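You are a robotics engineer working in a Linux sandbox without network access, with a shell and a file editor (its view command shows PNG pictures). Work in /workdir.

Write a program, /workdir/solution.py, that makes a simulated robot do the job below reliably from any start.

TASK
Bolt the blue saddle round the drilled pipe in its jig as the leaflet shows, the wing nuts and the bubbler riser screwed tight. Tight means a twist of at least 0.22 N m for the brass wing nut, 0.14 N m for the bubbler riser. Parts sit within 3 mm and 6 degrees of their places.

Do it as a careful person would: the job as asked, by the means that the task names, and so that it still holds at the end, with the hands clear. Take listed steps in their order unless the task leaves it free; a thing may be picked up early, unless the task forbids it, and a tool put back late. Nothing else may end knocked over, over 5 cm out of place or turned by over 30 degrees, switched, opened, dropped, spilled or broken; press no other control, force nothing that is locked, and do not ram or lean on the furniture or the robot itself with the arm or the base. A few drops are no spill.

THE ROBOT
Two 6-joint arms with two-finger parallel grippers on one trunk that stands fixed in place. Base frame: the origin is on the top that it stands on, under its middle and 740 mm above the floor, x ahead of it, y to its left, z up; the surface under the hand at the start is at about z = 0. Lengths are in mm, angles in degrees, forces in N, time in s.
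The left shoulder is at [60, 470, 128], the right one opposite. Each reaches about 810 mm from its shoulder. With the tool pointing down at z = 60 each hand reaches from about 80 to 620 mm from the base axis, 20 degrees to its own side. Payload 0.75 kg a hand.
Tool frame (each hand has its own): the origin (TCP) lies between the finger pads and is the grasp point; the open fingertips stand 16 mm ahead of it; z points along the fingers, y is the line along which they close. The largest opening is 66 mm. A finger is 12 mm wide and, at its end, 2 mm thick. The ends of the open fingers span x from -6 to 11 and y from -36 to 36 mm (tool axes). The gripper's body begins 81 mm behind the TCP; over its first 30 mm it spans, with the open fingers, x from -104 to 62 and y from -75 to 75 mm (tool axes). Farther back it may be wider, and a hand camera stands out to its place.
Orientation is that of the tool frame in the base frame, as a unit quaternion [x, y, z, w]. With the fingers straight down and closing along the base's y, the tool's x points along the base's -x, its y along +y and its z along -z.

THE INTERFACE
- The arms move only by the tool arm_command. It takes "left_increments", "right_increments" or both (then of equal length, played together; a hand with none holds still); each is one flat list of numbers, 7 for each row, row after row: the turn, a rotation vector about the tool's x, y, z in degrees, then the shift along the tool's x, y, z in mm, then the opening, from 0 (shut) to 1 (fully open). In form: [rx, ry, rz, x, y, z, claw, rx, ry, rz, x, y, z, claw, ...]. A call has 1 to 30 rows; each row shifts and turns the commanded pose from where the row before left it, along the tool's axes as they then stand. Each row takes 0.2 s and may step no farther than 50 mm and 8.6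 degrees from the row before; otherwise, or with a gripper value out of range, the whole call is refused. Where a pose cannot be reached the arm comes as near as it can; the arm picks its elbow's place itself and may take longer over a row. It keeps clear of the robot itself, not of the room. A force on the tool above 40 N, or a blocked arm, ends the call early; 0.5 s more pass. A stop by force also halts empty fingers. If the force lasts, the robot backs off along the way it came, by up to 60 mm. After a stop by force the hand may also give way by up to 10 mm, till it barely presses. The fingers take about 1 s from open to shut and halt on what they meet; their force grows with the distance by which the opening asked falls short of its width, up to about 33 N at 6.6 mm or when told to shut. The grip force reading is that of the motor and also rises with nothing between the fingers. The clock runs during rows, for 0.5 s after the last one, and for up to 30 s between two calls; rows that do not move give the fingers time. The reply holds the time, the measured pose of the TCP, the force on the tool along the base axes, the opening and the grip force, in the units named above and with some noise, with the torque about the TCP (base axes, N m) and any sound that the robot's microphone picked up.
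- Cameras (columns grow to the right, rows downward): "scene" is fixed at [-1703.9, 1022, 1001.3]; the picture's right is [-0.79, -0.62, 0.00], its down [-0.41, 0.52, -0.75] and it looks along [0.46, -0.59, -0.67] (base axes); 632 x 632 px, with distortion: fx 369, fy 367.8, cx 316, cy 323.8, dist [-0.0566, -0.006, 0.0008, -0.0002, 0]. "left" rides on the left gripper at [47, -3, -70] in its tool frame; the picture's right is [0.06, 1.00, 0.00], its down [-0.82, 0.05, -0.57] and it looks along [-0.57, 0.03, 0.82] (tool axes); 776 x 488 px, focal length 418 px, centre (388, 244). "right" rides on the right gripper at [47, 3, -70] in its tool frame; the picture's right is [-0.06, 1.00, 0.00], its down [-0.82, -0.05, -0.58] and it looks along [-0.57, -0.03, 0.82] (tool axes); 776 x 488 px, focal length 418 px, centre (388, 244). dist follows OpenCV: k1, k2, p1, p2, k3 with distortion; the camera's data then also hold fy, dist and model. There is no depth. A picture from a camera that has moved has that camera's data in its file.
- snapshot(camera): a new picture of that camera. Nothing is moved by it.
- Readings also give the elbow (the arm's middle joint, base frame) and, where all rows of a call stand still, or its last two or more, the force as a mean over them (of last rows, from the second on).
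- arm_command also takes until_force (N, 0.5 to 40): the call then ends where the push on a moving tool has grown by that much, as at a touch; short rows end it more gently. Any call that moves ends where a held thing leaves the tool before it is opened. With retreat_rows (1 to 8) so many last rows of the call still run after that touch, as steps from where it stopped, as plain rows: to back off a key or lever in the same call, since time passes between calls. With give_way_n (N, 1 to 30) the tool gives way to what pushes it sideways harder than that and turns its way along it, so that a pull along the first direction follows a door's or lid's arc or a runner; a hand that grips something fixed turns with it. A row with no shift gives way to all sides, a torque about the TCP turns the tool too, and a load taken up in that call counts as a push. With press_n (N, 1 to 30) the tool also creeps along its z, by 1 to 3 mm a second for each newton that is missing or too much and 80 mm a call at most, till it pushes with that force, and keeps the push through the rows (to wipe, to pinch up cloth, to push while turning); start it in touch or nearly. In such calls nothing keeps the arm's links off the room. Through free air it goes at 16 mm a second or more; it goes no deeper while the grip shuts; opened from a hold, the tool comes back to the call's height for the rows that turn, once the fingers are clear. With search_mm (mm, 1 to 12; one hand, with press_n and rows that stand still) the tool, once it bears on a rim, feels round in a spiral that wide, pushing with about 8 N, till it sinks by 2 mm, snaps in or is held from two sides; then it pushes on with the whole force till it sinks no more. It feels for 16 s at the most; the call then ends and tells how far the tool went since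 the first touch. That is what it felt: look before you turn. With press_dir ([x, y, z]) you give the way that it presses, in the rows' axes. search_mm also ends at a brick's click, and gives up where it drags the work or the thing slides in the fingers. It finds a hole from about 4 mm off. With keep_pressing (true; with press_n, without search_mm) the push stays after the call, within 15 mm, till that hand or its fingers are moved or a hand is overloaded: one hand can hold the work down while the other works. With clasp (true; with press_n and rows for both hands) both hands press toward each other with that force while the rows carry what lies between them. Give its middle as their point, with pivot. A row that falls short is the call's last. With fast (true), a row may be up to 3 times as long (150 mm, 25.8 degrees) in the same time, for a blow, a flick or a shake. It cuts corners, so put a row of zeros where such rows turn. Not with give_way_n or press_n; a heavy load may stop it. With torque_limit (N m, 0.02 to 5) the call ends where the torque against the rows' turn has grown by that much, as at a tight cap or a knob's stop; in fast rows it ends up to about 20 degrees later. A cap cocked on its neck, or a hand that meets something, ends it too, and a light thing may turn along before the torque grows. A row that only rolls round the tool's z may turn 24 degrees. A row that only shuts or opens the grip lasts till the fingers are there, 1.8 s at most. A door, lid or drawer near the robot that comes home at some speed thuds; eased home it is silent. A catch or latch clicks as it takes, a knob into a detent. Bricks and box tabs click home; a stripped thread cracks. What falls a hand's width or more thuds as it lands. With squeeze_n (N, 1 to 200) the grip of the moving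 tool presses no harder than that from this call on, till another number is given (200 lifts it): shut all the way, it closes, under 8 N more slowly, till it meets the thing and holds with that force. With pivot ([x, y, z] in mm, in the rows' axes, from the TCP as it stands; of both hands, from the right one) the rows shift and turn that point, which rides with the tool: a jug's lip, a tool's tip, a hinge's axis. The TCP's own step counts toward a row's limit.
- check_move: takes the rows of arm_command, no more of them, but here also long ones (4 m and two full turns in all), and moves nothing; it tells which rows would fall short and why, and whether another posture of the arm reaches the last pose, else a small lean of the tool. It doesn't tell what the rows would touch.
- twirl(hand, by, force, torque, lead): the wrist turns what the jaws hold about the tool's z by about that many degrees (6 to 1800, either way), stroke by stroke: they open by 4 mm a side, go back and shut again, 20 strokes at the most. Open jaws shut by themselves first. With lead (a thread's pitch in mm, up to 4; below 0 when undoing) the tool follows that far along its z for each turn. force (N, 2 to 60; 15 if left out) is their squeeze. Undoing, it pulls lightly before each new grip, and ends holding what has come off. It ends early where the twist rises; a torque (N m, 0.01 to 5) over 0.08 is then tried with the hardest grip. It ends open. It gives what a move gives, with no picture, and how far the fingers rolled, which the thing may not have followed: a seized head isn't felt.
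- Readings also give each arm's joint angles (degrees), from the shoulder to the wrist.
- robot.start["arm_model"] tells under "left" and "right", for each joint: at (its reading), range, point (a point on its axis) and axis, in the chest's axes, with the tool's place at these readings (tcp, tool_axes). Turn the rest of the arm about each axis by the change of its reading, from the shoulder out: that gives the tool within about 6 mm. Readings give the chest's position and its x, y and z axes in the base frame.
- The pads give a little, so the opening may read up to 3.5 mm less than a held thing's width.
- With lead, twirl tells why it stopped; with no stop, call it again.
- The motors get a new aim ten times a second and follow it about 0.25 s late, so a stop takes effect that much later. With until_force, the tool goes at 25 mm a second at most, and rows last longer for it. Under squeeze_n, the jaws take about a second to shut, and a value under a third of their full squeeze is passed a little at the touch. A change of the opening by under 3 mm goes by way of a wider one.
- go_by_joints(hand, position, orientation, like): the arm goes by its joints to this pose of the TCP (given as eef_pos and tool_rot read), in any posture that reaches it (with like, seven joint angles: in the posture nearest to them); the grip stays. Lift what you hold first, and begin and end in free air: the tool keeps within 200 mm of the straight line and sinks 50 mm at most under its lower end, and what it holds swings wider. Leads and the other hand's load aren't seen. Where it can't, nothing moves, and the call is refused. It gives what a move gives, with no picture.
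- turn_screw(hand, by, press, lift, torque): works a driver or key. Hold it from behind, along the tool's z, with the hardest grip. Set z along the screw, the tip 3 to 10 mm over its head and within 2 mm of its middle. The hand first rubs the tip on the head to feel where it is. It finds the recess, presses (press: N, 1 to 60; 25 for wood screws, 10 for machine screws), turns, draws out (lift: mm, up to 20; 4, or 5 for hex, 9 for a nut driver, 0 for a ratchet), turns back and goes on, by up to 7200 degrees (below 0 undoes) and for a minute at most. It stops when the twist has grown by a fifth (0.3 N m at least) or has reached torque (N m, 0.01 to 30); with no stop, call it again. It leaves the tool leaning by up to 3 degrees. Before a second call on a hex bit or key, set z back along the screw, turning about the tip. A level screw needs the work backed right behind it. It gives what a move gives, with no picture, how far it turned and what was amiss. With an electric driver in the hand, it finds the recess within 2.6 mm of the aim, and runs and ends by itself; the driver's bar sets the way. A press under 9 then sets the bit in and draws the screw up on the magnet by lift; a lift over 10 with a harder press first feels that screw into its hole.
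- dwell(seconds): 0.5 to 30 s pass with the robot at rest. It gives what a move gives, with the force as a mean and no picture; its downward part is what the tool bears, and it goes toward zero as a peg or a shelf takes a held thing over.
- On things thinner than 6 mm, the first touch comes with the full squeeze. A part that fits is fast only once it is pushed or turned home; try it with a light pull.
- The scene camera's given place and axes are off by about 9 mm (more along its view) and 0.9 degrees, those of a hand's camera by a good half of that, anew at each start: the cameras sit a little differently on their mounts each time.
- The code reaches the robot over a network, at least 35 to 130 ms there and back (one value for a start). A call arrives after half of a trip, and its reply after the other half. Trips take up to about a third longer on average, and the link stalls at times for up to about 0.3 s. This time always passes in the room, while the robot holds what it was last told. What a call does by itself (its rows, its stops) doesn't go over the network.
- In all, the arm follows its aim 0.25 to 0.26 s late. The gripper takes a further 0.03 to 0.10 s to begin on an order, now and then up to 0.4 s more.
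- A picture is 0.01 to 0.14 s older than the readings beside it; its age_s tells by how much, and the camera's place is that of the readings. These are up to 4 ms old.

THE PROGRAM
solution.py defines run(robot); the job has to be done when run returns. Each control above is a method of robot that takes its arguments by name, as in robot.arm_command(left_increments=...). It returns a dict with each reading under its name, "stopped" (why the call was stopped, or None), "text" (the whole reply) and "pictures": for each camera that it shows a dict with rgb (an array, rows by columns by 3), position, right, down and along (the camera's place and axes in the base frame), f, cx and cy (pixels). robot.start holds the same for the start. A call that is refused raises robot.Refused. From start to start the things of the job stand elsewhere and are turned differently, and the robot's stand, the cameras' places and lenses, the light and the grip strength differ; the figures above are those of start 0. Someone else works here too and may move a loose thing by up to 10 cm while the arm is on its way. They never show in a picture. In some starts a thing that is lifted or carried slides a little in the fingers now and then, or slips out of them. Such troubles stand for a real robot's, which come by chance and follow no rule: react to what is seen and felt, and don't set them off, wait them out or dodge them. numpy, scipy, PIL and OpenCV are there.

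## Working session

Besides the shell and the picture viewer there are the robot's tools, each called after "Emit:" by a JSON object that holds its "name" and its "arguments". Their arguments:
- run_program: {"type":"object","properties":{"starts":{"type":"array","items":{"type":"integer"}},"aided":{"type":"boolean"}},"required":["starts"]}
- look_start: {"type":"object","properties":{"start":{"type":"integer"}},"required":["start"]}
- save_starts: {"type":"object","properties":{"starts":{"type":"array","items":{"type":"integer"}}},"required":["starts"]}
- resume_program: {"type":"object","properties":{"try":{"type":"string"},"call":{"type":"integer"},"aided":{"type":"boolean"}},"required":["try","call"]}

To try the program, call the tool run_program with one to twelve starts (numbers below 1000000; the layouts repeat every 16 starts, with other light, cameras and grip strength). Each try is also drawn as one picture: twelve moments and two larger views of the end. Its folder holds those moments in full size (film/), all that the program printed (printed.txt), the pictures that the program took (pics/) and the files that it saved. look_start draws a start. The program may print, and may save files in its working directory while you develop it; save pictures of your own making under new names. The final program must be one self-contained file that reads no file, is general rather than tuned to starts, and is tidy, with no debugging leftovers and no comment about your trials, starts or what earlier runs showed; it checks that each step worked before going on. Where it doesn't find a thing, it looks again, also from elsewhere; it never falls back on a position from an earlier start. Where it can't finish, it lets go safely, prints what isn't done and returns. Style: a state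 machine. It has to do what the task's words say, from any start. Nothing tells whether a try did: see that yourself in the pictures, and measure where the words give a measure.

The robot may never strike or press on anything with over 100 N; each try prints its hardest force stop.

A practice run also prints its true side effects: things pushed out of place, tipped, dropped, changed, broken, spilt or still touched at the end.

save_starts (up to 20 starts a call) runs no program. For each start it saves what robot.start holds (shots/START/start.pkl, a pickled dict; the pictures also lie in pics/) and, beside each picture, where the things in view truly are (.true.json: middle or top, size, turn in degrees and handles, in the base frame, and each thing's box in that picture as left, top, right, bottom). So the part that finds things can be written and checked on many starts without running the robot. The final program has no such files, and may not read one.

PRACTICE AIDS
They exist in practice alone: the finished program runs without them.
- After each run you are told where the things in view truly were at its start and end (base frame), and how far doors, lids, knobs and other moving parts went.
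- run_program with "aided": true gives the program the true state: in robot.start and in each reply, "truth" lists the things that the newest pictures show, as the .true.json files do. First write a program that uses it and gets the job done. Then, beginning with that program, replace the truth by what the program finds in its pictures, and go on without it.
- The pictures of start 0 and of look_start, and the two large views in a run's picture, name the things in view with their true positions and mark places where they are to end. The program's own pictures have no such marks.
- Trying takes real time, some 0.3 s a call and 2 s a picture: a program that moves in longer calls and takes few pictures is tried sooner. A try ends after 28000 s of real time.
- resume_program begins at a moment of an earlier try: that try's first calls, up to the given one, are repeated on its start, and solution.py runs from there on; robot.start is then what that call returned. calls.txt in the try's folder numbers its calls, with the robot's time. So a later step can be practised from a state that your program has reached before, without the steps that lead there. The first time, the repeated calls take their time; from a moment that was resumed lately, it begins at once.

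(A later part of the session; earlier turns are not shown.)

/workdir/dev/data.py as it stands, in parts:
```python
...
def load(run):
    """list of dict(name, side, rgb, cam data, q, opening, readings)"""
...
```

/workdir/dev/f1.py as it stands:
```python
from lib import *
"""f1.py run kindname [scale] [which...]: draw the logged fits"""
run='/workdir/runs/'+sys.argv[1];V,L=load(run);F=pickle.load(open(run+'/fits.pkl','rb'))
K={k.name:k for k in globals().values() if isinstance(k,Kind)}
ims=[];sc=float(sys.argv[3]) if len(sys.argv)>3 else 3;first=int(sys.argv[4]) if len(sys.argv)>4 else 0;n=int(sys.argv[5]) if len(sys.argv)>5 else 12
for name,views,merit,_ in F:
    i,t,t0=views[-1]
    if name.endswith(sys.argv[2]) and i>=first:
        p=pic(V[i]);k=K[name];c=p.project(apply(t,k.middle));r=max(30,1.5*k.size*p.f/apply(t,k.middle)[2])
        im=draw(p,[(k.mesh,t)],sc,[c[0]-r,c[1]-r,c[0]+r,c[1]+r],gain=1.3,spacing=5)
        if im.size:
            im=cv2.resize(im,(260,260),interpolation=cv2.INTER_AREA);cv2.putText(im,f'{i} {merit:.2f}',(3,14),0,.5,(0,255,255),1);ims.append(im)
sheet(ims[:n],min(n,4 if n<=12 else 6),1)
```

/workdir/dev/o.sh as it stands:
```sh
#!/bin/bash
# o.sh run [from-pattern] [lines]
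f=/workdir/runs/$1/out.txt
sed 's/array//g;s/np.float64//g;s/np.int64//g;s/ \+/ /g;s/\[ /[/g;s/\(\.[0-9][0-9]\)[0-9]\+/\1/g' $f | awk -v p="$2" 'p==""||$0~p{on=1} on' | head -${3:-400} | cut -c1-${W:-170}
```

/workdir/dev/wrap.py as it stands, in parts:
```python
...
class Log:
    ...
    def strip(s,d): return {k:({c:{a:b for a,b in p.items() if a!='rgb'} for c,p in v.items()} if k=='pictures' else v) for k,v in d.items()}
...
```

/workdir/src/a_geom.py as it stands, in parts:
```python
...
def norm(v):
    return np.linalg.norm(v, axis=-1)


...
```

```bash
cd /workdir && W=190 dev/o.sh 020_start1 ">> fit grommet" 62 | awk '$0!=p{print} {p=$0}'; echo ...;  W=190 dev/o.sh 020_start1 ">> fit saddle outlet 1272" 120 | awk '$0!=p{print} {p=$0}' | grep -v "^>>\|^==" | head -75
```

```text
>> fit grommet 225.2
 load 0.6 12.4 [-0.1 -0.15 0.25 0.34 0.04 0.11]
 seated pipe 0.87 0.87 [0.12 0.27 -0.16 0.18 0.17 0. ] [0.18 0.43 47.88 0.18 0.54 90.06] [([300.0, -189.0, 48.0], -90.0, 0, [31.0, 65.0])]
 load 0.57 12.4 [0.12 0.1 -0.08 -0.24 0.2 0.24]
 hop (0, 0) jig 0.87
 at [0.29 0.68 11.1 0.12 0.44 -0.15] [1.3, 1.6, -0.7]
 at [-1.17 -0.55 3.98 -0.67 1.09 -0.16] [-0.9, -1.7, 0.3]
 at [1.31 0.6 -0.31 0.14 0.06 -0.1 ] [2.7, 2.8, 1.1]
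 load 0.58 12.4 [-0.21 0.01 -0.16 -0.21 -0.8 0.27]
 at [1.67 0.7 -0.13 0.89 -0.33 -0.38] [2.7, 2.8, 1.1]
>> check grommet 255.2
 seated grommet 0.31 0.31 [3.18 2.28 -0.23 8.18 -7.93 -0.03] [3.51 2.76 55.57 10.05 -5.65 -30.31] [([302.0, -189.0, 67.0], -45.0, 9, [54.0, 80.0])]
 seated grommet 0.78 0.78 [0.16 0.89 0.15 0.58 8.74 -0.01] [0.48 1.39 55.95 -1.69 8.7 -30.34] [([302.0, -189.0, 67.0], -45.0, 9, [54.0, 80.0])]
 seated bolt 0.66 0.66 [-0.03 0.08 0.02 -0.34 -0.12 -1.79] [-39.68 0.33 35.05 0.28 0.09 3.17] [([260.0, -190.0, 51.0], -30.0, 0, [35.0, 66.0]), ([340.0, -190.0, 51.0], -90.0, 0, [35.0, 66.0]
 seated bolt 0.74 0.78 [-0.14 0.46 0.03 0.29 0.27 0.62] [39.63 -0.23 35.05 -0.67 1.33 11.14] [([260.0, -190.0, 51.0], -30.0, 0, [35.0, 66.0]), ([340.0, -190.0, 51.0], -90.0, 0, [35.0, 66.0])
>> choose grommet 260.7
== choose saddle outlet @ call 197 shot 57
>> fetch saddle outlet 260.7
 grip saddle outlet 0.1 (([0., 0., 37.]), ([2.5, 0. , 8. ]), ((0), (0), (0)))
 pick 16 0.63 0.63 [0.59 -0.19 0.18 0.02 0.28 0.04]
 pick 2 0.62 0.61 [-0.16 0.06 0.04 0.02 -0.02 -0.02]
 settled [0.19 -0.22 -0.32 -0.09 -0.15 -0.34]
 shut 28.2 33.1 [0.28 -0.41 -0.33 -0.25 -0.12 -0.33]
 load 0.64 28.2 [0.33 -0.04 -0.14 0.01 -0.02 -0. ]
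>> fit saddle outlet 271.4
 load 0.66 28.2 [0. 0. 0.14 -0.03 0.07 0. ]
 load 0.68 28.2 [0.01 0. -0.03 0. 0.01 -0.01]
 hop (0, 0) jig 0.73
 at [0.07 0.24 17.93 -0.16 0.14 0.09] [0.2, 0.8, -1.3]
 at [-0.68 -0.22 13.82 -0.74 0.69 0.08] [-0.3, -1.5, 0.6]
 at [-1.67 -1.44 9.71 -1.4 1.17 0.08] [-0.5, -1.1, -0.7]
 at [-0.45 -0.09 7.86 0.15 -0.04 0.2 ] [3.8, 2.7, 1.2]
 at [2.25 1.35 6.29 0.89 -0.76 0.02] [-1.0, -2.2, 15.7]
 load 0.66 28.2 [-0.12 0.01 -0.13 -0.02 -0.18 0.09]
 hop (0, 0) jig 0.68
 at [0.43 0.51 18.56 0.1 -0.08 -0.07] [-0.4, 0.1, -1.3]
 at [-0.21 0.45 13.54 -0.48 0.47 -0.09] [0.3, -1.2, 0.4]
 at [-1. -0.57 9.03 -1.14 0.95 -0.1 ] [-1.5, -0.8, 0.1]
 at [0.01 0.07 7.17 0.01 -0.02 0.04] [3.4, 3.4, -0.4]
 at [1.93 1.63 6.11 0.91 -0.75 0.34] [0.4, -1.3, 14.8]
 load 0.65 28.2 [0.66 0.07 -0.08 -0.16 1.11 -0. ]
 hop (0.8, 0) jig 0.67
 at [0.98 0.58 18.88 -0.2 -0.26 0.15] [-2.0, -3.3, -0.5]
 at [1.06 0.32 13.66 -0.77 0.14 0.14] [-0.6, -0.8, 0.5]
 at [-0.05 -1.23 7.85 -1.6 0.77 0.05] [-2.5, -2.5, -0.3]
 at [1.01 1.02 6.91 -0.05 -0.11 0.09] [3.2, 3.9, -0.6]
 at [1.86 2.44 5.86 0.92 -0.75 -0.02] [-0.4, 0.9, 13.9]
 load 0.66 28.3 [1.84 0.14 -0.24 -0.27 3.26 0.01]
 hop (-0.8, 0) jig 0.73
 at [-0.45 0.32 18.14 -0.88 0.47 0.32] [-1.1, -1.9, -1.1]
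 at [-0.74 -0.82 13.01 -1.7 0.93 0.41] [-0.2, -2.1, -0.4]
...
 load 0.66 28.0 [0.01 0.04 0.08 -0.08 0.06 -0.01]
 load 0.68 28.0 [0.02 0.01 -0.07 -0.01 0.03 -0. ]
 hop (0, 0) jig 0.70
 at [-0.07 0.34 17.89 -0.17 -0. -0.01] [-1.0, -1.6, -1.9]
 at [0.33 0.69 12.38 -0.59 0.39 0.05] [-0.4, 0.2, 1.9]
 at [1.11 0.99 7.5 -0.02 -0.18 0.02] [2.6, 3.0, 0.3]
 at [-0.24 1.72 0.02 0.21 0.06 -0.18] [0.5, -0.3, 5.7]
 load 0.63 28.0 [2.17 0.14 -0.29 -0.12 3.8 -0.07]
 at [-0.02 -0.18 0.21 -3.45 0.16 -0.18] [0.5, -0.3, 5.7]
 seated saddle outlet 0.66 0.66 [-0.15 0.28 -1.02 -0.1 -0.31 0.14] [-0.15 0.29 48.98 -0.33 -0.17 89.96] [([300.0, -189.0, 72.0], -90.0, 1, [49.0, 94.0])]
 seated bolt 0.5 0.72 [-0.11 -0.7 -0.04 0.25 0.55 -0.6 ] [-39.79 -0.37 35.01 0.55 0.63 2.57] [([260.0, -190.0, 51.0], -30.0, 0, [35.0, 66.0]), ([340.0, -190.0, 51.0], -90.0, 0, [35.0, 66.0])
 seated bolt 0.55 0.77 [0.01 -0.63 -0.03 0.68 -0.45 1.54] [39.64 -0.86 35.02 -0.05 0.8 12.69] [([260.0, -190.0, 51.0], -30.0, 0, [35.0, 66.0]), ([340.0, -190.0, 51.0], -90.0, 0, [35.0, 66.0]
 grip washer 4.0 (([0. , 0. , 0.9]), ([2.5, 0. , 12.5]), ((240), (12), (0)))
 pick 16 0.92 0.97 [0.04 -1.46 0.17 -0.03 0.01 1.45]
 pick 2 0.85 0.83 [-0.11 0.09 -0.58 -0.14 0.14 1.99]
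 settled [0.41 -0.28 -0.51 -0.3 0.65 -0.61]
 shut 18.7 32.9 [1. 0.72 0.48 -0.13 0.35 -0.53]
 load 0.65 18.7 [0.48 0.01 -0.18 0.21 -2.69 -0.98]
 load 0.62 18.7 [-0.07 -0.05 0.19 -0.17 2.05 -0.58]
 seated bolt 0.35 0.53 [-0.09 0.14 0.01 -0.11 0.04 -0.04] [39.55 -0.72 35.02 -0.16 0.85 12.65] [([260.0, -190.0, 51.0], -30.0, 0, [35.0, 66.0]), ([340.0, -190.0, 51.0], -90.0, 0, [35.0, 66.0
 load 0.59 18.7 [-0.04 0.07 0.14 0.08 -1.13 0.07]
 hop (0, 0) jig 0.79
 at [0.22 0.17 13.61 -1.37 0.51 1.04] [-0.7, -0.2, 0.3]
 at [-0.08 -0.41 8.31 -1.73 0.96 0.95] [-0.9, -0.3, 1.8]
 at [-0.5 -0.2 3.5 0.02 -0.1 0.22] [4.4, 4.0, -1.2]
 load 0.69 18.7 [0.04 0.1 -0.92 0.09 -3.33 -0.1 ]
 at [0.01 -0.16 4.09 -0.17 -3.42 0.36] [4.4, 4.0, -1.2]
 seated washer 0.78 0.78 [0.45 0.19 0.37 -0.49 2.05 -0. ] [40.52 -0.6 54.77 1.87 1.73 120.34] [([340.0, -190.0, 55.0], 23.0, 2, [53.0, 56.0])]
 seated bolt 0.39 0.39 [-0.23 0.3 -0. -0.29 -0.73 -0.66] [39.41 -0.55 35.01 -0.42 0.1 12.02] [([260.0, -190.0, 51.0], -30.0, 0, [35.0, 66.0]), ([340.0, -190.0, 51.0], -90.0, 0, [35.0, 66.0])
 seated bolt 0.0 0.0 [-0. 0. 0. -0. 0. -0.] [-39.79 -0.37 35.01 0.55 0.63 2.57] [([260.0, -190.0, 51.0], -30.0, 0, [35.0, 66.0]), ([340.0, -190.0, 51.0], -90.0, 0, [35.0, 66.0])]
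 seated saddle outlet 0.62 0.62 [0.27 0.18 0.13 0.05 2.01 0.03] [0.13 0.46 49.11 1.3 1.37 89.98] [([300.0, -189.0, 72.0], -90.0, 2, [48.0, 95.0])]
 grip washer 4.9 (([0. , 0. , 0.9]), ([2.5, 0. , 14. ]), ((285), (12), (0)))
 pick 16 0.9 0.95 [0.11 -1.67 -0.13 0.07 -0.02 -0.65]
 pick 2 0.88 0.93 [-0.13 0.13 0.09 -0.33 -0.24 -1.07]
 settled [0.54 -0.51 -0.74 -0.54 -0.05 0.4 ]
 shut 19.1 32.7 [0.14 -0.11 -0.53 -0.46 0.05 0.33]
 load 0.71 19.1 [0.12 0.02 0.02 0.58 -0.2 1.62]
 load 0.54 19.1 [-0.01 -0.01 -0.26 0.04 -0.17 0.3 ]
 seated bolt 0.0 0.0 [0. -0. 0. -0. 0. -0.] [-39.79 -0.37 35.01 0.55 0.63 2.57] [([260.0, -190.0, 51.0], -30.0, 0, [35.0, 66.0]), ([340.0, -190.0, 51.0], -90.0, 0, [35.0, 66.0])]
 load 0.59 19.1 [-0.02 0.04 -0.23 0.25 2.13 0.55]
 hop (0, 0) jig 0.79
 at [0.45 0.34 13.04 -0.15 -0.21 0.46] [-0.1, 0.1, -2.9]
 at [0.37 -0.03 8.41 -0.78 0.16 0.5 ] [-1.2, -1.2, 0.0]
 at [-0.41 1.55 3.54 -0.18 0.13 0.18] [1.1, 2.2, 1.1]
 load 0.61 19.1 [0.08 0.08 -0.04 0.19 -1.39 0.47]
 at [-0.33 1.78 3.71 0.9 1.41 -0.21] [1.1, 2.2, 1.1]
 seated washer 0.82 0.82 [-0.58 1.11 0.42 -0.18 -0.78 -0.02] [-40.01 0.44 54.82 0.84 -0.59 -135.22] [([260.0, -190.0, 55.0], 134.0, 1, [54.0, 57.0])]
 seated bolt 0.0 0.0 [0. -0. -0. -0. -0. 0.] [39.64 -0.86 35.02 -0.05 0.8 12.69] [([260.0, -190.0, 51.0], -30.0, 0, [35.0, 66.0]), ([340.0, -190.0, 51.0], -90.0, 0, [35.0, 66.0])]
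 seated bolt 0.66 0.66 [-0.25 0.44 0.03 -0.62 -0.09 -0.08] [-40.04 0.07 35.05 -0.07 0.56 2.49] [([260.0, -190.0, 51.0], -30.0, 0, [35.0, 66.0]), ([340.0, -190.0, 51.0], -90.0, 0, [35.0, 66.0
 seated saddle outlet 0.47 0.47 [-0.13 0.2 -0.55 -0. 1.49 0.15] [-0.01 0.66 48.56 2.47 2.54 90.11] [([300.0, -189.0, 72.0], -90.0, 1, [49.0, 94.0])]
 grip wing nut 0.4 (([0., 0., 10.]), ([2.5, 0. , 13. ]), ((0), (0), (0)))
 pick 16 0.75 0.78 [0.42 -0.39 0.52 0.04 0.01 0.05]
 pick 2 0.75 0.75 [-0.01 -0.15 -0.16 -0.19 -0.07 -0.18]
 settled [0.27 -0.52 -0.26 0.06 0.3 -0.03]
 shut 13.5 32.7 [0.67 -0.33 -0.25 0.11 0.2 -0.03]
 load 0.61 13.5 [2.4 -0.02 0.07 -0.1 4.37 -0.61]
 ! 1133 stopped in row 15 (right hand): the held thing left the tool; the commanded pose is now the measured one ["right joints allow a turn about the tool's z of: [330.0, -20.0]", 'stopped 
TROUBLE the wing nut is not in the hand
 found wing nut [(([345.23, -235.44, 28.33, 14.03, 146.46, 92.95]), (0.66))]
 grip wing nut inf None
TROUBLE the wing nut can't be gripped where it lies
 found wing nut [(([345.34, -235.52, 28.52, -114.61, 11.64, -6.2 ]), (0.67))]
 grip wing nut inf None
TROUBLE the wing nut can't be gripped where it lies
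 found wing nut [(([345.29, -235.48, 28.57, 13.72, 145.85, 93.32]), (0.61))]
 grip wing nut inf None
TROUBLE the wing nut can't be gripped where it lies
 found wing nut [(([345.42, -235.53, 28.36, -114.48, 11.34, -6.33]), (0.65))]
 grip wing nut inf None
TROUBLE the wing nut can't be gripped where it lies
```

```bash
cd /workdir && cat src/b_mesh.py src/c_view.py dev/data.py dev/sheet.py
```

```text
# ---------------------------------------------------------------- shapes

class Solid:
    """A skin over rings of points. The rings run anticlockwise about the way in which they advance."""

    def __init__(self, rings, trust=1.0, lines=None):
        rings = np.asarray(rings, float)
        self.rings = np.concatenate([0 * rings[:1] + rings[0].mean(0), rings, 0 * rings[:1] + rings[-1].mean(0)])
        self.trust = trust
        self.lines = lines or {}

    def moved(self, t):
        return Solid(apply(t, self.rings[1:-1]), self.trust, self.lines)

    @cached_property
    def planes(self):
        """Outward normals and offsets of its hull."""
        return np.unique(ConvexHull(self.rings.reshape(-1, 3)).equations.round(3), axis=0)


def circle(radius, z, n=36):
    a = np.arange(n) * 2 * np.pi / n
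    return np.c_[radius * np.cos(a), radius * np.sin(a), np.full(n, float(z))]


def hexagon(flats, z, n=36):
    """Corners on the x axis."""
    a = np.arange(n) * 360 / n
    return circle(flats / 2 / np.cos(np.radians(wrap(a + 30, 60))), z, n)


def lathe(profile, n=36, **how):
    return Solid([circle(r, z, n) for r, z in profile], **how)


def block(x0, x1, y0, y1, z0, z1, **how):
    (x0, x1), (y0, y1) = sorted((x0, x1)), sorted((y0, y1))
    return Solid([[(x0, y0, z), (x1, y0, z), (x1, y1, z), (x0, y1, z)] for z in (z0, z1)], **how)


class Mesh:
    """Triangles that hide things, and edges that may show in a picture."""

    def __init__(self, solids):
        points, quads, ends, sides, trust, drawn = [], [], [], [], [], []
        first_point = first_quad = 0
        for solid in solids:
            m, n = solid.rings.shape[:2]
            at = first_point + np.arange(m * n).reshape(m, n)
            on = np.roll(at, -1, 1)
            quad = first_quad + np.arange((m - 1) * n).reshape(m - 1, n)
            points.append(solid.rings.reshape(-1, 3))
            quads.append(np.stack([at[:-1], on[:-1], on[1:], at[1:]], -1).reshape(-1, 4))
            ends += [np.stack([at[1:-1], on[1:-1]], -1), np.stack([at[1:-2], at[2:-1]], -1)]
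            sides += [np.stack([quad[:-1], quad[1:]], -1), np.stack([quad, np.roll(quad, 1, 1)], -1)[1:-1]]
            trust += [np.repeat([solid.lines.get(i, solid.trust) for i in range(m - 2)], n),
                      np.full((m - 3) * n, solid.trust)]
            drawn += [np.repeat([i in solid.lines for i in range(m - 2)], n), np.zeros((m - 3) * n, bool)]
            first_point += m * n
            first_quad += (m - 1) * n
        self.points, self.quads = np.concatenate(points), np.concatenate(quads)
        corner = self.points[self.quads]
        self.normals = unit(np.cross(corner[:, 2] - corner[:, 0], corner[:, 3] - corner[:, 1]))
        self.middles = corner.mean(1)
        ends, sides = (np.concatenate([a.reshape(-1, 2) for a in group]) for group in (ends, sides))
        trust, drawn = np.concatenate(trust), np.concatenate(drawn)
        fold = (self.normals[sides[:, 0]] * self.normals[sides[:, 1]]).sum(1)
        keep = (trust > 0) & (drawn | (fold < 0.9999))
        self.ends, self.sides, self.trust = ends[keep], sides[keep], trust[keep]
        self.crease = (drawn | (fold < 0.87))[keep]

    def facing(self, eye):
        return ((eye - self.middles) * self.normals).sum(1) > 0

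    @cached_property
    def cloud(self):
        """Points spread evenly over the surface."""
        spacing = np.clip(np.ptp(self.points, axis=0).max() / 50, 2, 12)
        points = []
        for a, b, c, d in self.points[self.quads]:
            u, v = grid(*(np.linspace(0, 1, 2 + int(max(norm(e), norm(f)) / spacing))
                          for e, f in ((b - a, c - d), (d - a, c - b)))).T[..., None]
            points.append((a + (b - a) * u) * (1 - v) + (d + (c - d) * u) * v)
        points = np.concatenate(points)
        return points[np.unique(np.rint(points / spacing), axis=0, return_index=True)[1]]

    @cached_property
    def box(self):
        return block(*np.c_[self.points.min(0), self.points.max(0)].ravel())


def strap(half_width, sections, **how):
    """A band as wide as x runs; each section gives y and z of its upper face, then of its lower face."""
    return Solid([[(-half_width, y0, z0), (half_width, y0, z0), (half_width, y1, z1), (-half_width, y1, z1)]
                  for y0, z0, y1, z1 in sections], **how)


def spot(radius, n=24, trust=1.0):
    """A round mark on a face, such as the mouth of a hole."""
    return lathe([(radius, 0), (radius, 0.02)], n, trust=0, lines={1: trust})
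# ---------------------------------------------------------------- pictures and edge fitting

OPPONENT = np.array([[0.35, 0.45, 0.20], [1.10, -1.10, 0.0], [-0.45, -0.45, 0.90]], np.float32)


class Picture:
    """One picture of a hand camera; 'blind' marks the pixels that the fingers cover."""

    def __init__(self, data):
        self.rgb = np.ascontiguousarray(data["rgb"][..., :3])
        self.height, self.width = self.rgb.shape[:2]
        self.f = float(data["f"])
        self.centre = np.array([data["cx"], data["cy"]], float) - 0.5
        self.smooth = cv2.GaussianBlur(self.rgb.astype(np.float32), (0, 0), 0.7)
        self.colour = self.smooth @ OPPONENT.T
        self.set_blind(np.zeros((self.height, self.width), bool))

    def set_blind(self, mask):
        self.blind, self._bins = mask, {}

    def project(self, points):
        return points[..., :2] / np.maximum(points[..., 2:], 1.0) * self.f + self.centre

    def ray(self, pixel):
        pixel = np.asarray(pixel, float)
        return np.concatenate([(pixel - self.centre) / self.f, np.ones(pixel.shape[:-1] + (1,))], -1)

    def look_up(self, image, pixels):
        u = np.clip(np.rint(pixels[..., 0]), 0, self.width - 1).astype(int)
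        v = np.clip(np.rint(pixels[..., 1]), 0, self.height - 1).astype(int)
        return image[v, u]

    def shows(self, pixels, margin=3):
        inside = ((pixels >= margin) & (pixels < [self.width - margin, self.height - margin])).all(-1)
        return inside & ~self.look_up(self.blind, pixels)

    def silhouette(self, bodies, margin=0):
        """The pixels that bodies cover, given as (mesh, pose in the camera frame)."""
        mask = np.zeros((self.height, self.width), np.uint8)
        for mesh, t in bodies:
            quads = apply(t, mesh.points)[mesh.quads[mesh.facing(inv(t)[:3, 3])]]
            for quad in self.project(quads[(quads[..., 2] > 5).all(1)]):
                cv2.fillConvexPoly(mask, np.rint(quad).astype(np.int32), 1)
        return cv2.dilate(mask, cv2.getStructuringElement(cv2.MORPH_ELLIPSE, (2 * margin + 1,) * 2)) > 0

    @cached_property
    def chroma(self):
        """Red and blue against green, on a log scale."""
        tone = np.log(self.smooth + 20)
        return tone[..., ::2] - tone[..., 1:2]

    def likeness(self, hues, pixels):
        """How much the pixels look like one of the hues, from 0 to 1."""
        chroma = self.look_up(self.chroma, pixels)
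        return np.max([np.exp(-0.5 * (norm(chroma - hue[:2]) / hue[2]) ** 2) for hue in hues], 0)

    def edge_bins(self, spread):
        """For eight directions, how clearly an edge runs across that direction, from 0 to 1."""
        if spread not in self._bins:
            tone = np.log(self.smooth + 30) @ (OPPONENT * np.float32([[0.6], [1.0], [1.0]])).T
            tone = cv2.GaussianBlur(tone, (0, 0), 0.45 * spread)
            dx, dy = cv2.Sobel(tone, -1, 1, 0) / 8, cv2.Sobel(tone, -1, 0, 1) / 8
            xx, xy, yy = (dx * dx).sum(2), (dx * dy).sum(2), (dy * dy).sum(2)
            power = xx + yy + (0.05 / (0.8 + 0.45 * spread)) ** 2
            bins = [((xx - yy) * np.cos(a) + 2 * xy * np.sin(a)) / power for a in np.arange(8) * np.pi / 4]
            bins = np.maximum(np.stack(bins, -1), -0.3).astype(np.float32)
            bins[self.blind] = 0
            bins[[0, -1]] = bins[:, [0, -1]] = 0
            self._bins[spread] = bins
        return self._bins[spread]

    def edges_near(self, pixels, normals, reach):
        """For each point, the offset along its normal of the likeliest edge, and that edge's clarity."""
        steps = np.arange(-2 * reach - 1.5, 2 * reach + 1.6, 0.5)
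        line = pixels[:, None] + steps[None, :, None] * normals[:, None]
        along = normals[:, None, ::-1] * [1, -1]
        profile = sum(cv2.remap(self.colour, (line + k * along).astype(np.float32), None, cv2.INTER_LINEAR,
                                borderMode=cv2.BORDER_REPLICATE) for k in (-1, 0, 1)) / 3
        slope = norm(profile[:, 2:] - profile[:, :-2])
        before, here, after = slope[:, :-2], slope[:, 1:-1], slope[:, 2:]
        peak = (here >= before) & (here > after) & self.shows(line[:, 2:-2], 2)
        offset = steps[2:-2] + 0.25 * np.clip((before - after) / np.minimum(before - 2 * here + after, -1e-6), -1, 1)
        merit = peak * here / (here + 15) * np.exp(-0.5 * (offset / reach) ** 2)
        best = np.arange(len(pixels)), merit.argmax(1)
        return offset[best], (merit[best] > 0) * here[best] ** 2 / (here[best] ** 2 + 36)


def hidden(points, bodies):
    """Which points (camera frame) lie behind the bodies, given as (mesh, pose in the camera frame)."""
    covered = np.zeros(len(points), bool)
    if not len(points):
        return covered
    rays = np.c_[points[:, :2] / points[:, 2:], np.ones(len(points))].astype(np.float32)
    for mesh, t in bodies:
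        quads = apply(t, mesh.points)[mesh.quads[mesh.facing(inv(t)[:3, 3])]]
        quads = quads[(quads[..., 2] > 5).all(1)]
        flat = quads[..., :2] / quads[..., 2:]
        quads = quads[((flat.max(1) > rays[:, :2].min(0)) & (flat.min(1) < rays[:, :2].max(0))).all(1)]
        faces = np.concatenate([quads[:, [0, 1, 2]], quads[:, [0, 2, 3]]])
        faces = faces[np.abs(np.linalg.det(faces)) > 1e-3]
        if len(faces):
            shares = (rays @ np.linalg.inv(faces).astype(np.float32).transpose(1, 2, 0).reshape(3, -1))
            a, b, c = np.split(shares, 3, axis=1)
            nearer = (a + b + c) * (points[:, 2:] - 0.7).astype(np.float32) > 1
            covered |= ((np.minimum(np.minimum(a, b), c) >= 0) & nearer).any(1)
    return covered


class Outline:
    """Points on those edges of a mesh that a picture should show."""

    def __init__(self, picture, mesh, t, others=(), spacing=4.0, whole=False):
        front = mesh.facing(inv(t)[:3, 3])[mesh.sides]
        rim = front[:, 0] != front[:, 1]
        edges = np.flatnonzero(rim | (mesh.crease & front[:, 0]))
        ends = apply(t, mesh.points[mesh.ends[edges]])
        length = norm(picture.project(ends[:, 1]) - picture.project(ends[:, 0])) * (ends[..., 2] > 15).all(1)
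        run = np.r_[0, np.cumsum(np.minimum(length, 1500))]
        marks = np.arange(spacing / 2, run[-1], spacing)
        at = np.searchsorted(run, marks) - 1
        share = ((marks - run[at]) / np.diff(run)[at])[:, None]
        seen = ends[at, 0] * (1 - share) + ends[at, 1] * share
        keep = picture.shows(picture.project(seen)) | whole
        keep[keep] = ~hidden(seen[keep], [(mesh, t), *others])
        self.edges, self.share = edges[at[keep]], share[keep]
        a, b = mesh.points[mesh.ends[self.edges]].transpose(1, 0, 2)
        self.points, self.ways = a + (b - a) * self.share, unit(b - a)
        self.weights = mesh.trust[self.edges] * np.where(rim[self.edges], 1.0, 0.7)
        self.picture = picture

    def place(self, t):
        """Pixels and normals with the mesh at pose t."""
        points = apply(t, self.points)
        pixels = self.picture.project(points)
        way = unit(self.picture.project(points + 0.1 * self.ways @ t[:3, :3].T) - pixels)
        return pixels, way[:, ::-1] * [1, -1]

    def sweep(self, t, shifts, spread):
        """Mean edge clarity under the outline at pose t, for each of many shifts along the camera's axes."""
        picture, normals = self.picture, self.place(t)[1]
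        which = np.rint(np.arctan2(normals[:, 1], normals[:, 0]) * 8 / np.pi).astype(np.int32) % 8
        points, shifts = apply(t, self.points).astype(np.float32), np.asarray(shifts, np.float32)
        bins, weights = picture.edge_bins(spread).ravel(), np.float32(self.weights / max(self.weights.sum(), 1e-9))
        out = []
        for first in range(0, len(shifts), 400):
            x, y, z = (shifts[first:first + 400, k, None] + points[:, k] for k in range(3))
            scale = picture.f / np.maximum(z, 1)
            u = np.clip(x * scale + float(picture.centre[0] + 0.5), 0, picture.width - 1).astype(np.int32)
            v = np.clip(y * scale + float(picture.centre[1] + 0.5), 0, picture.height - 1).astype(np.int32)
            out.append(bins.take((v * picture.width + u) * 8 + which) @ weights)
        return np.concatenate(out)

    def search(self, poses, shifts, spread):
        """The best of some poses under many shifts, and its score."""
        merit = np.array([self.sweep(t, shifts, spread) for t in poses])
        i, k = np.unravel_index(merit.argmax(), merit.shape)
        return pose(*shifts[k]) @ poses[i], merit[i, k]


class Fit:
    """Gauss-Newton fit of parameters x to the edges in pictures.

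    layout(x) lists (picture, mesh, pose in the camera frame, fitted); a mesh that is not fitted only hides.
    """

    def __init__(self, layout, x, mean, information, reaches=(4, 2.5, 1.5, 1.0, 1.0), spacing=4.0):
        x = np.array(x, float)
        for reach in reaches:
            items = layout(x)
            found = []
            for i, (picture, mesh, t, fitted) in enumerate(items):
                if fitted:
                    others = [(m, u) for k, (p, m, u, _) in enumerate(items) if p is picture and k != i]
                    outline = Outline(picture, mesh, t, others, spacing)
                    if len(outline.points):
                        pixels, normals = outline.place(t)
                        offset, clarity = picture.edges_near(pixels, normals, reach)
                        found.append((i, outline, normals, (pixels * normals).sum(1) + offset, clarity))
            self.x, self.information, self.support, self.seen = x, 0 * information, {}, {}
            if not found:
                return

            def misses(y):
                at = layout(y)
                return np.concatenate([(o.picture.project(apply(at[i][2], o.points)) * n).sum(1) - aim
                                       for i, o, n, aim, _ in found])

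            miss, jacobian = slopes(misses, x)
            weight = np.concatenate([o.weights * clarity for _, o, _, _, clarity in found]) * spacing / 4
            step = np.zeros(len(x))
            for _ in range(4):
                robust = weight / (1 + ((miss + jacobian @ step) / (0.55 * reach)) ** 2)
                own = jacobian.T @ (jacobian * robust[:, None])
                step = np.linalg.solve(own + information, information @ (mean - x) - jacobian.T @ (robust * miss))
            x = x + step
            close = np.abs(miss + jacobian @ step) < 1.0
            for i, outline, _, _, clarity in found:
                hit, close = close[:len(clarity)], close[len(clarity):]
                self.seen[i] = outline.weights.sum() * spacing
                self.support[i] = (outline.weights * clarity * hit).sum() / outline.weights.sum()
            self.x, self.information = x, own
import pickle,glob,cv2,numpy as np,json
def load(run):
    """list of dict(name, side, rgb, cam data, q, opening, readings)"""
    d=glob.glob(f'/workdir/runs/{run:03d}_*')[0] if isinstance(run,int) else run
    log=pickle.load(open(d+'/log.pkl','rb'))
    files=sorted(f for f in glob.glob(d+'/pics/*.png')+glob.glob(d+'/shots/*.png') if not f.split('/')[-1].startswith('000_'))
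    out=[];last=log[0][2];k=0
    files=sorted(files,key=lambda f:int(f.split('/')[-1].split('_')[0]));ns=sum(n=='snapshot' for n,_,_ in log);files=files[len(files)-ns:]
    for n,kw,r in log[1:]:
        if n=='snapshot':
            side=kw['camera'];c=r['pictures'][side]
            out.append(dict(file=files[k],side=side,cam=c,read=last,truth=r.get('truth'),q=np.delete(last[side+'_joint angles'],2),opening=last[side+'_opening']));k+=1
        elif 'right_eef_pos' in r: last=r
    return out,log
def camT(c):
    T=np.eye(4);T[:3,:3]=np.array([c['right'],c['down'],c['along']]).T
    u,_,v=np.linalg.svd(T[:3,:3]);T[:3,:3]=u@v;T[:3,3]=c['position'];return T
import cv2,numpy as np,sys
def sheet(files,cols,scale=1.0,out='/workdir/v/a.png',crop=None,label=True):
    ims=[]
    for f in files:
        im=cv2.imread(f) if isinstance(f,str) else f
        if crop: im=im[crop[1]:crop[3],crop[0]:crop[2]]
        im=cv2.resize(im,None,fx=scale,fy=scale,interpolation=cv2.INTER_AREA if scale<1 else cv2.INTER_CUBIC)
        if label and isinstance(f,str): cv2.putText(im,f.split('/')[-1][:-4],(3,14),0,.45,(0,255,255),1)
        ims.append(im)
    h=max(i.shape[0] for i in ims);w=max(i.shape[1] for i in ims)
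    ims=[cv2.copyMakeBorder(i,0,h-i.shape[0],0,w-i.shape[1],0) for i in ims]
    while len(ims)%cols: ims.append(np.zeros_like(ims[0]))
    cv2.imwrite(out,np.vstack([np.hstack(ims[i:i+cols]) for i in range(0,len(ims),cols)]))
if __name__=='__main__':
    sheet(sys.argv[3:],int(sys.argv[1]),float(sys.argv[2]))
```

```bash
cd /workdir && W=190 dev/o.sh 020_start1 "== choose wing nut" 14; python3 - <<'E'
import pickle
L=pickle.load(open('runs/020_start1/log.pkl','rb'))
for i in range(1129,1136):
    n,kw,r=L[i]
    print(i,n,len(kw.get('right_increments',[]))//7,{k:v for k,v in kw.items() if k!='right_increments'},r.get('time_s'),r.get('right_eef_pos'),r.get('right_opening'),r.get('right_finger_force'),r.get('stopped'))
    for o in r.get('truth') or []:
        if 'nut' in o['name']: print('    ',o['centre'],o['yaw'],o['tilt'])
import numpy as np
np.set_printoptions(suppress=True,linewidth=150,precision=2)
print(np.array(L[1133][1]['right_increments']).reshape(-1,7))
print(L[1133][2]['text'])
E
python3 dev/f1.py 020_start1 nut 3 125 12
```

```text
== choose wing nut @ call 1123 shot 168
>> fetch wing nut 1396.2
 grip wing nut 0.4 (([0., 0., 10.]), ([2.5, 0. , 13. ]), ((0), (0), (0)))
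 pick 16 0.75 0.78 [0.42 -0.39 0.52 0.04 0.01 0.05]
 pick 2 0.75 0.75 [-0.01 -0.15 -0.16 -0.19 -0.07 -0.18]
 settled [0.27 -0.52 -0.26 0.06 0.3 -0.03]
 shut 13.5 32.7 [0.67 -0.33 -0.25 0.11 0.2 -0.03]
 load 0.61 13.5 [2.4 -0.02 0.07 -0.1 4.37 -0.61]
>> fit wing nut 1408.7
 ! 1133 stopped in row 15 (right hand): the held thing left the tool; the commanded pose is now the measured one ["right joints allow a turn about the tool's z of: [330.0, -20.0]", 'stopped 
TROUBLE the wing nut is not in the hand
>> recover wing nut 1412.5
>> choose wing nut 1415.8
== choose wing nut @ call 1136 shot 171
1129 arm_command 2 {} 1405.9 [312.2, -369.7, 23.0] 25.7 0.1 None
     [309.0, -370.0, 12.0] 51.0 0
1130 arm_command 2 {} 1407.3 [312.6, -369.5, 23.0] 13.5 32.7 None
     [310.0, -370.0, 12.0] 51.0 0
1131 arm_command 4 {} 1408.7 [314.3, -369.1, 51.8] 13.5 33.3 None
     [312.0, -369.0, 38.0] 51.0 1
1132 snapshot 0 {'camera': 'right'} None None None None None
     [312.0, -369.0, 38.0] 51.0 1
1133 arm_command 16 {'fast': True} 1412.5 [344.2, -207.1, 141.7] 0.0 26.6 stopped in row 15 (right hand): the held thing left the tool; the commanded pose is now the measured one
     [346.0, -228.0, 25.0] 168.0 118
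1134 arm_command 1 {} 1413.5 [344.0, -208.8, 142.4] 5.9 0.0 None
     [346.0, -228.0, 25.0] 168.0 118
1135 arm_command 5 {} 1415.1 [341.0, -211.1, 203.6] 5.9 0.1 None
     [346.0, -228.0, 25.0] 168.0 118
[[ -0.01   0.2    0.14   0.1   -1.1  -22.9    0.  ]
 [  0.06   0.04   0.15   1.1   -0.4  -23.5    0.  ]
 [  0.06   0.04   0.15   1.1   -0.5  -23.4    0.  ]
 [  0.04   0.03   0.15   1.1   -0.4  -23.4    0.  ]
 [ -0.99   0.6  -16.15 -17.5    4.9    1.1    0.  ]
 [ -0.32   0.13 -15.65 -17.     0.1   -2.3    0.  ]
 [ -0.34   0.08 -15.66 -17.1   -3.5   -1.7    0.  ]
 [ -0.35   0.01 -15.65 -16.1   -7.2   -1.3    0.  ]
 [ -0.35  -0.06 -15.66 -14.5  -10.6   -0.8    0.  ]
 [ -0.33  -0.13 -15.66 -12.2  -13.6   -0.4    0.  ]
 [ -0.3   -0.19 -15.67  -9.1  -16.1    0.1    0.  ]
 [ -0.27  -0.25 -15.66  -5.6  -17.9    0.6    0.  ]
 [ -0.21  -0.3  -15.67  -1.8  -19.     1.1    0.  ]
 [ -0.16  -0.34 -15.67   2.4  -19.1    1.5    0.  ]
 [  0.    -0.    -0.     0.     0.    -0.     0.  ]
 [ -0.16  -0.65  -0.03  -1.1    0.1   28.5    0.  ]]
time_s: 1412.5
left_eef_pos: [398.1, 473.9, 283.3]
left_tool_rot: [0.003, 1.0, -0.002, -0.011]
left_wrist_force: [0.7, 0.7, -0.6]
left_wrist_torque: [0.02, -0.02, -0.02]
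left_opening: 66.0
left_finger_force: 0.1
left_joint angles: [-0.8, -2.4, 0.0, 82.3, 0.2, 101.3, -1.2]
left_elbow: [104.9, 470.1, 430.7]
right_eef_pos: [344.2, -207.1, 141.7]
right_tool_rot: [0.987, 0.151, -0.037, 0.03]
right_wrist_force: [3.6, 3.3, 0.6]
right_wrist_torque: [0.06, 0.07, 0.03]
right_opening: 0.0
right_finger_force: 26.6
right_joint angles: [43.0, 10.7, 0.0, 93.0, -0.5, 81.6, -154.3]
right_elbow: [145.8, -391.7, 413.3]
right joints allow a turn about the tool's z of: [330.0, -20.0]
chest position: [-0.1, 0.1, 127.7]
chest axes: [[1.0, 0.0, 0.0], [0.0, 1.0, 0.0], [0.0, 0.0, 1.0]]
stopped in row 15 (right hand): the held thing left the tool; the commanded pose is now the measured one
```

View /workdir/v/a.png

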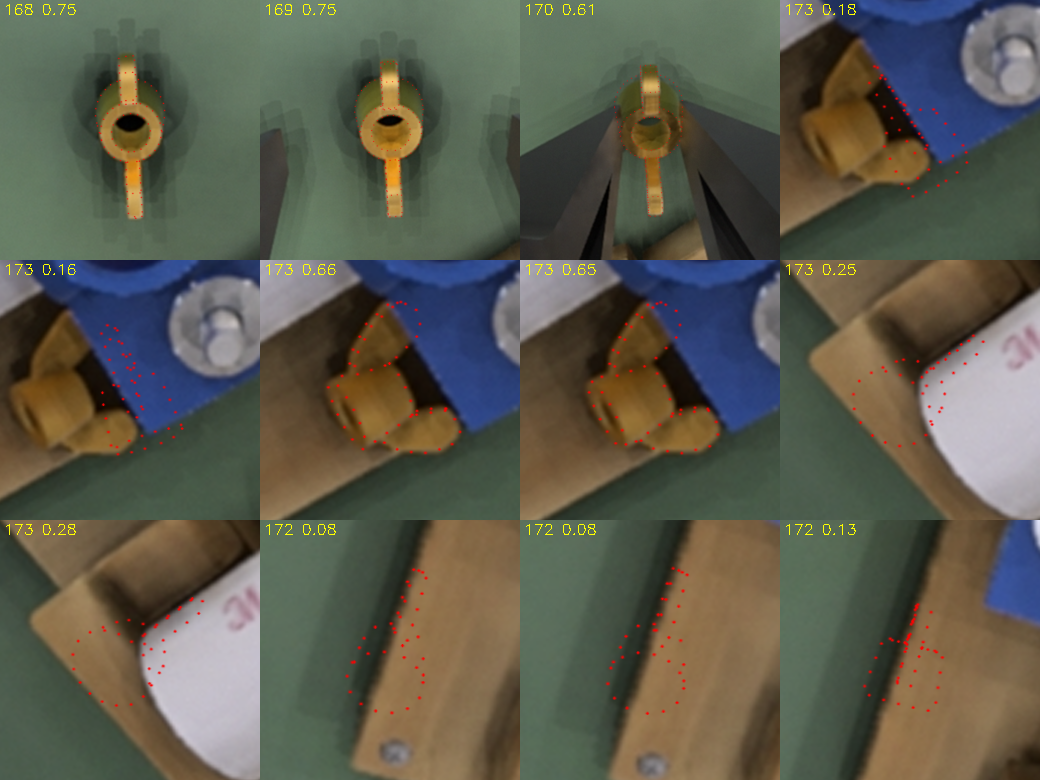

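```bash
cd /workdir && ls runs; grep -n "NUTS = " -A2 keep/src_before_threads/h_kinds.py; python3 - <<'E'
import pickle,glob
for run in ['018_start3','020_start3']:
    L=pickle.load(open(f'runs/{run}/log.pkl','rb'))
    print(run)
    for i,(n,kw,r) in enumerate(L):
        if 'right_eef_pos' not in r or not 11<r['right_opening']<15.5 or r['right_finger_force']<5: continue
        p=r['right_eef_pos']
        for o in r.get('truth') or []:
            if 'nut' in o['name'] and abs(o['centre'][0]-p[0])+abs(o['centre'][1]-p[1])<25:
                print(i,r['time_s'],p,r['right_opening'],r['right_finger_force'],o['centre'],o['tilt'],o['foot_top_z'],round(p[2]-o['centre'][2],1))
E
```

```text
002_start1
003_start1
004_start1
005_start1
006_start9
007_start9
008_start11
009_start0
009_start13
009_start2
009_start5
010_start13
010_start2
010_start5
010_start9
011_start13
011_start9
012_start13
013_start13
014_start9
015_start9
016_start3
016_start4
016_start6
016_start7
017_start3
018_start3
019_start3
020_start1
020_start3
84:NUTS = Kind("wing nut", NUT, {10: BRASS}, 180, 9,
85-            handles=[Handle((0, 0, 10), 14, (3,), (0, 180), about(24, 12)), Handle((0, 0, 19), 34.5, (4, 2), (-90, 90), cost=2)])
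86-RISERS = Kind("bubbler riser", RISER, {15: BLACK, 78: GREEN}, 0, 12, handles=[Handle((0, 0, 72), 26.3, (8, 5))])
018_start3
8 446.5 [329.3, -435.3, 24.6] 13.4 26.3 [326.0, -433.0, 12.0] 0 [0.0, 23.0] 12.6
9 447.7 [330.5, -436.5, 54.6] 13.4 25.8 [327.0, -433.0, 42.0] 0 [30.0, 53.0] 12.6
11 455.1 [325.5, -307.4, 154.5] 13.4 26.2 [322.0, -305.0, 143.0] 1 [131.0, 154.0] 11.5
12 460.5 [266.0, -196.6, 116.7] 13.4 25.7 [262.0, -191.0, 106.0] 1 [94.0, 118.0] 10.7
14 462.9 [265.4, -196.5, 92.9] 13.4 26.5 [262.0, -191.0, 82.0] 2 [70.0, 94.0] 10.9
16 464.9 [265.3, -195.4, 91.2] 13.4 26.1 [261.0, -190.0, 80.0] 1 [68.0, 92.0] 11.2
17 466.0 [266.2, -193.9, 93.0] 13.4 25.7 [262.0, -188.0, 82.0] 1 [70.0, 94.0] 11.0
18 467.0 [266.3, -194.5, 92.3] 13.4 25.7 [262.0, -189.0, 81.0] 1 [69.0, 93.0] 11.3
19 468.1 [265.8, -195.6, 91.6] 13.4 25.7 [262.0, -190.0, 80.0] 1 [68.0, 92.0] 11.6
20 469.1 [266.6, -195.0, 91.3] 13.4 25.9 [262.0, -189.0, 80.0] 1 [68.0, 92.0] 11.3
21 470.2 [266.6, -195.1, 91.3] 13.4 26.2 [262.0, -189.0, 80.0] 1 [68.0, 92.0] 11.3
22 471.2 [266.5, -195.2, 91.2] 13.4 25.9 [262.0, -189.0, 80.0] 1 [68.0, 92.0] 11.2
23 472.7 [265.5, -195.2, 86.5] 13.4 25.8 [261.0, -190.0, 75.0] 2 [63.0, 87.0] 11.5
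24 473.9 [265.8, -194.8, 86.4] 13.4 26.4 [261.0, -189.0, 75.0] 2 [63.0, 87.0] 11.4
26 478.2 [265.6, -192.9, 85.6] 13.4 26.0 [261.0, -190.0, 75.0] 2 [63.0, 87.0] 10.6
27 480.9 [268.1, -192.7, 85.3] 13.4 25.9 [261.0, -190.0, 75.0] 1 [63.0, 87.0] 10.3
28 483.6 [269.4, -195.5, 85.7] 13.4 25.5 [261.0, -190.0, 74.0] 1 [62.0, 87.0] 11.7
29 486.3 [267.1, -194.8, 85.1] 13.5 25.8 [261.0, -188.0, 74.0] 3 [62.0, 87.0] 11.1
31 488.6 [266.6, -194.8, 87.7] 13.4 25.7 [261.0, -189.0, 77.0] 2 [64.0, 89.0] 10.7
020_start3
299 405.0 [428.9, -370.1, 25.9] 13.1 26.0 [426.0, -371.0, 12.0] 0 [0.0, 24.0] 13.9
300 406.4 [428.9, -371.6, 55.0] 13.1 26.1 [426.0, -372.0, 41.0] 0 [30.0, 53.0] 14.0
302 410.0 [343.8, -192.3, 120.2] 13.1 26.1 [342.0, -188.0, 105.0] 1 [93.0, 117.0] 15.2
304 412.6 [342.5, -192.3, 96.3] 13.1 25.8 [340.0, -188.0, 81.0] 2 [69.0, 93.0] 15.3
306 414.8 [343.6, -194.2, 94.8] 13.1 26.3 [341.0, -189.0, 80.0] 2 [68.0, 92.0] 14.8
307 415.8 [343.7, -194.1, 94.5] 13.1 26.1 [341.0, -189.0, 79.0] 2 [67.0, 92.0] 15.5
308 416.9 [343.9, -194.0, 94.3] 13.1 26.0 [341.0, -189.0, 79.0] 2 [67.0, 91.0] 15.3
309 418.3 [343.7, -193.4, 90.9] 13.0 26.0 [341.0, -189.0, 75.0] 2 [63.0, 87.0] 15.9
310 419.8 [343.7, -193.0, 90.8] 13.0 25.6 [341.0, -188.0, 75.0] 2 [63.0, 87.0] 15.8
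```

```bash
cd /workdir && python3 - <<'E'
import glob,re
import numpy as np
for f in sorted(glob.glob('runs/01[1-9]*/out.txt')+glob.glob('runs/020*/out.txt')):
    st='';n=0;hop=0;out=[]
    for l in open(f):
        if l.startswith('>>') or l.startswith('=='): st=l.strip()[:40];hop=0
        if 'hop' in l: hop+=1
        m=re.match(r'\s*load (\S+) (\S+) \[(.*)\]',l)
        if m and not hop:
            n+=1
            v=np.array(m[3].split(),float)
            if np.linalg.norm(v[:3])>1.7 or np.linalg.norm(v[3:])>3.5: out.append((st,m[1],v))
    print(f,n)
    for o in out[:8]: print('    ',*o)
E
```

```text
runs/011_start13/out.txt 8
runs/011_start9/out.txt 8
runs/012_start13/out.txt 8
      0.64 [ 1.85 -0.65 -1.93  0.83  5.56 -4.87]
      0.68 [ 2.47  0.09 -1.07 -0.72  6.26 -2.55]
runs/013_start13/out.txt 0
runs/014_start9/out.txt 11
      0.55 [-0.59 -0.29  0.66  0.5  -0.5  -7.63]
      0.7 [ 0.09  0.19  0.1  -0.34  0.27 -7.29]
     == bolt @ call 91 shot 8 0.51 [ 1.41 -0.13 -1.03  0.16  1.71 -1.11]
runs/015_start9/out.txt 0
runs/016_start3/out.txt 20
     >> fetch bolt 123.5 0.53 [-1.85 -0.03  2.57 -0.16  0.21  0.93]
runs/016_start4/out.txt 7
     >> fit bolt 102.5 0.53 [2.14 0.01 0.67 0.53 5.71 3.15]
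runs/016_start6/out.txt 10
runs/016_start7/out.txt 10
runs/017_start3/out.txt 10
     >> fit washer 376.4 0.4 [-0.01  0.35 -0.7  -0.71 -2.4   4.51]
     >> fit washer 376.4 0.5 [ 0.32 -0.42 -0.01  0.67  2.21 -3.9 ]
     >> fit washer 376.4 0.56 [-2.56 -0.2   5.06 -1.72 27.88  5.34]
runs/018_start3/out.txt 6
runs/019_start3/out.txt 3
runs/020_start1/out.txt 45
     >> set_down saddle outlet 413.3 0.67 [ 2.24 -0.49 -0.94  0.95  4.45  0.24]
     >> set_down saddle outlet 599.3 0.69 [ 1.27 -0.46 -1.07  0.7   2.79 -0.12]
     >> set_down saddle outlet 795.5 0.7 [ 2.64 -1.24 -2.4   1.54  5.74 -1.7 ]
     >> set_down saddle outlet 1018.0 0.7 [ 1.13 -1.07  0.04 -0.45  1.28 -3.73]
     >> fetch wing nut 1396.2 0.61 [ 2.4  -0.02  0.07 -0.1   4.37 -0.61]
runs/020_start3/out.txt 27
     >> fit wing nut 406.4 0.63 [ 0.7   0.07  2.69 -0.21  2.59 -0.36]
```

```bash
cd /workdir && for r in 016_start3 016_start6 016_start7 017_start3 020_start3; do echo "## $r"; W=170 dev/o.sh $r "" 2000 | awk '/fit grommet/{on=1} /fetch washer/{on=0} on' | grep -E "^ at|seated gro|seated sad|hop|grip|fit|load" | awk '$0!=p{print} {p=$0}' | head -30; done; ls start0/pics keep
```

```text
## 016_start3
>> fit grommet 234.8
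 load 0.63 12.7 [0.05 -0.15 1.07 0.52 1.43 1.19]
 load 0.64 12.7 [-0.21 -0.1 0.26 0.38 -0.22 -0.18]
 grip saddle outlet 0.0 (([0., 0., 37.]), ([2.5, 0. , 8. ]), ((180), (0), (0)))
 load 0.58 28.2 [-0.59 0.03 -0.46 -0.07 -0.05 -0.1 ]
>> fit saddle outlet 264.6
 load 0.71 28.2 [0.03 0.01 0.1 -0.07 0.15 0.14]
 load 0.7 28.2 [0.02 -0.02 0.03 0.02 0.08 -0.02]
## 016_start6
## 016_start7
## 017_start3
## 020_start3
>> fit grommet 236.4
 load 0.64 12.7 [0.13 -0.08 0.53 0.08 1.09 -0.01]
 load 0.63 12.7 [-0.21 0.02 0.27 -0.12 -0.22 -0.36]
 hop (0, 0) jig 0.94
 at [0.6 0.24 10.76 -0.04 -0.04 -0.02] [0.7, -0.3, 0.1]
 at [0.04 -0.12 5.52 -0.64 0.45 -0.05] [-0.4, -1.1, -0.3]
 at [0.53 0.3 -0.57 -0.13 0.02 -0.05] [1.4, -0.1, 9.6]
 load 0.63 12.7 [-0.01 -0.03 0.08 0.1 0.1 -0. ]
 at [0.62 -0.23 -0.49 -0.24 -0.02 -0.04] [1.4, -0.1, 9.6]
 seated grommet 0.8 0.8 [0.14 -0.26 -0.23 0.18 5.36 -0.02] [-0.07 0.26 55.57 -1.81 5.19 -45.02] [([301.0, -190.0, 67.0], 120.0, 6, [55.0, 79.0])]
 grip saddle outlet 0.0 (([0., 0., 37.]), ([2.5, 0. , 8. ]), ((180), (0), (0)))
 load 0.59 28.3 [-0.35 0.1 -0.19 -0.13 0. -0.11]
>> fit saddle outlet 276.8
 load 0.69 28.3 [0.05 0.02 0.08 -0.06 0.15 0.1 ]
 load 0.65 28.3 [0.01 -0.03 0.04 0.04 0.04 0.02]
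 hop (0, 0) jig 0.57
 at [0.31 0.33 18.97 -0.39 -0.22 -0.03] [-1.9, -2.1, -2.4]
 at [0.98 0.37 13.52 -0.89 0.09 0.02] [-0.2, -0.5, 0.6]
 at [-0.07 -0.23 9.01 -1.47 0.65 0. ] [-0.6, -1.8, -0.3]
 at [-0.54 -0.08 7.22 -0.09 0.04 0.22] [2.8, 3.5, -0.4]
 at [0.37 -0.05 -0.98 0.04 -0.01 0.12] [-0.1, 0.4, 9.0]
 load 0.64 28.3 [-0.04 0.02 0.08 -0.02 0.02 -0.02]
 at [1.07 -0.57 -0.98 0.11 -0.03 0.05] [-0.1, 0.4, 9.0]
 seated saddle outlet 0.69 0.69 [0.92 -0.46 -0.85 -0.1 0.05 0.17] [0.91 -0.48 49.15 -0.12 -0.04 -89.78] [([301.0, -190.0, 72.0], -90.0, 0, [50.0, 94.0])]
keep:
010_start13
010_start2
010_start5
010_start9
src_before_threads

start0/pics:
000_left.json
000_left.png
000_right.json
000_right.png
000_scene.json
000_scene.png
```

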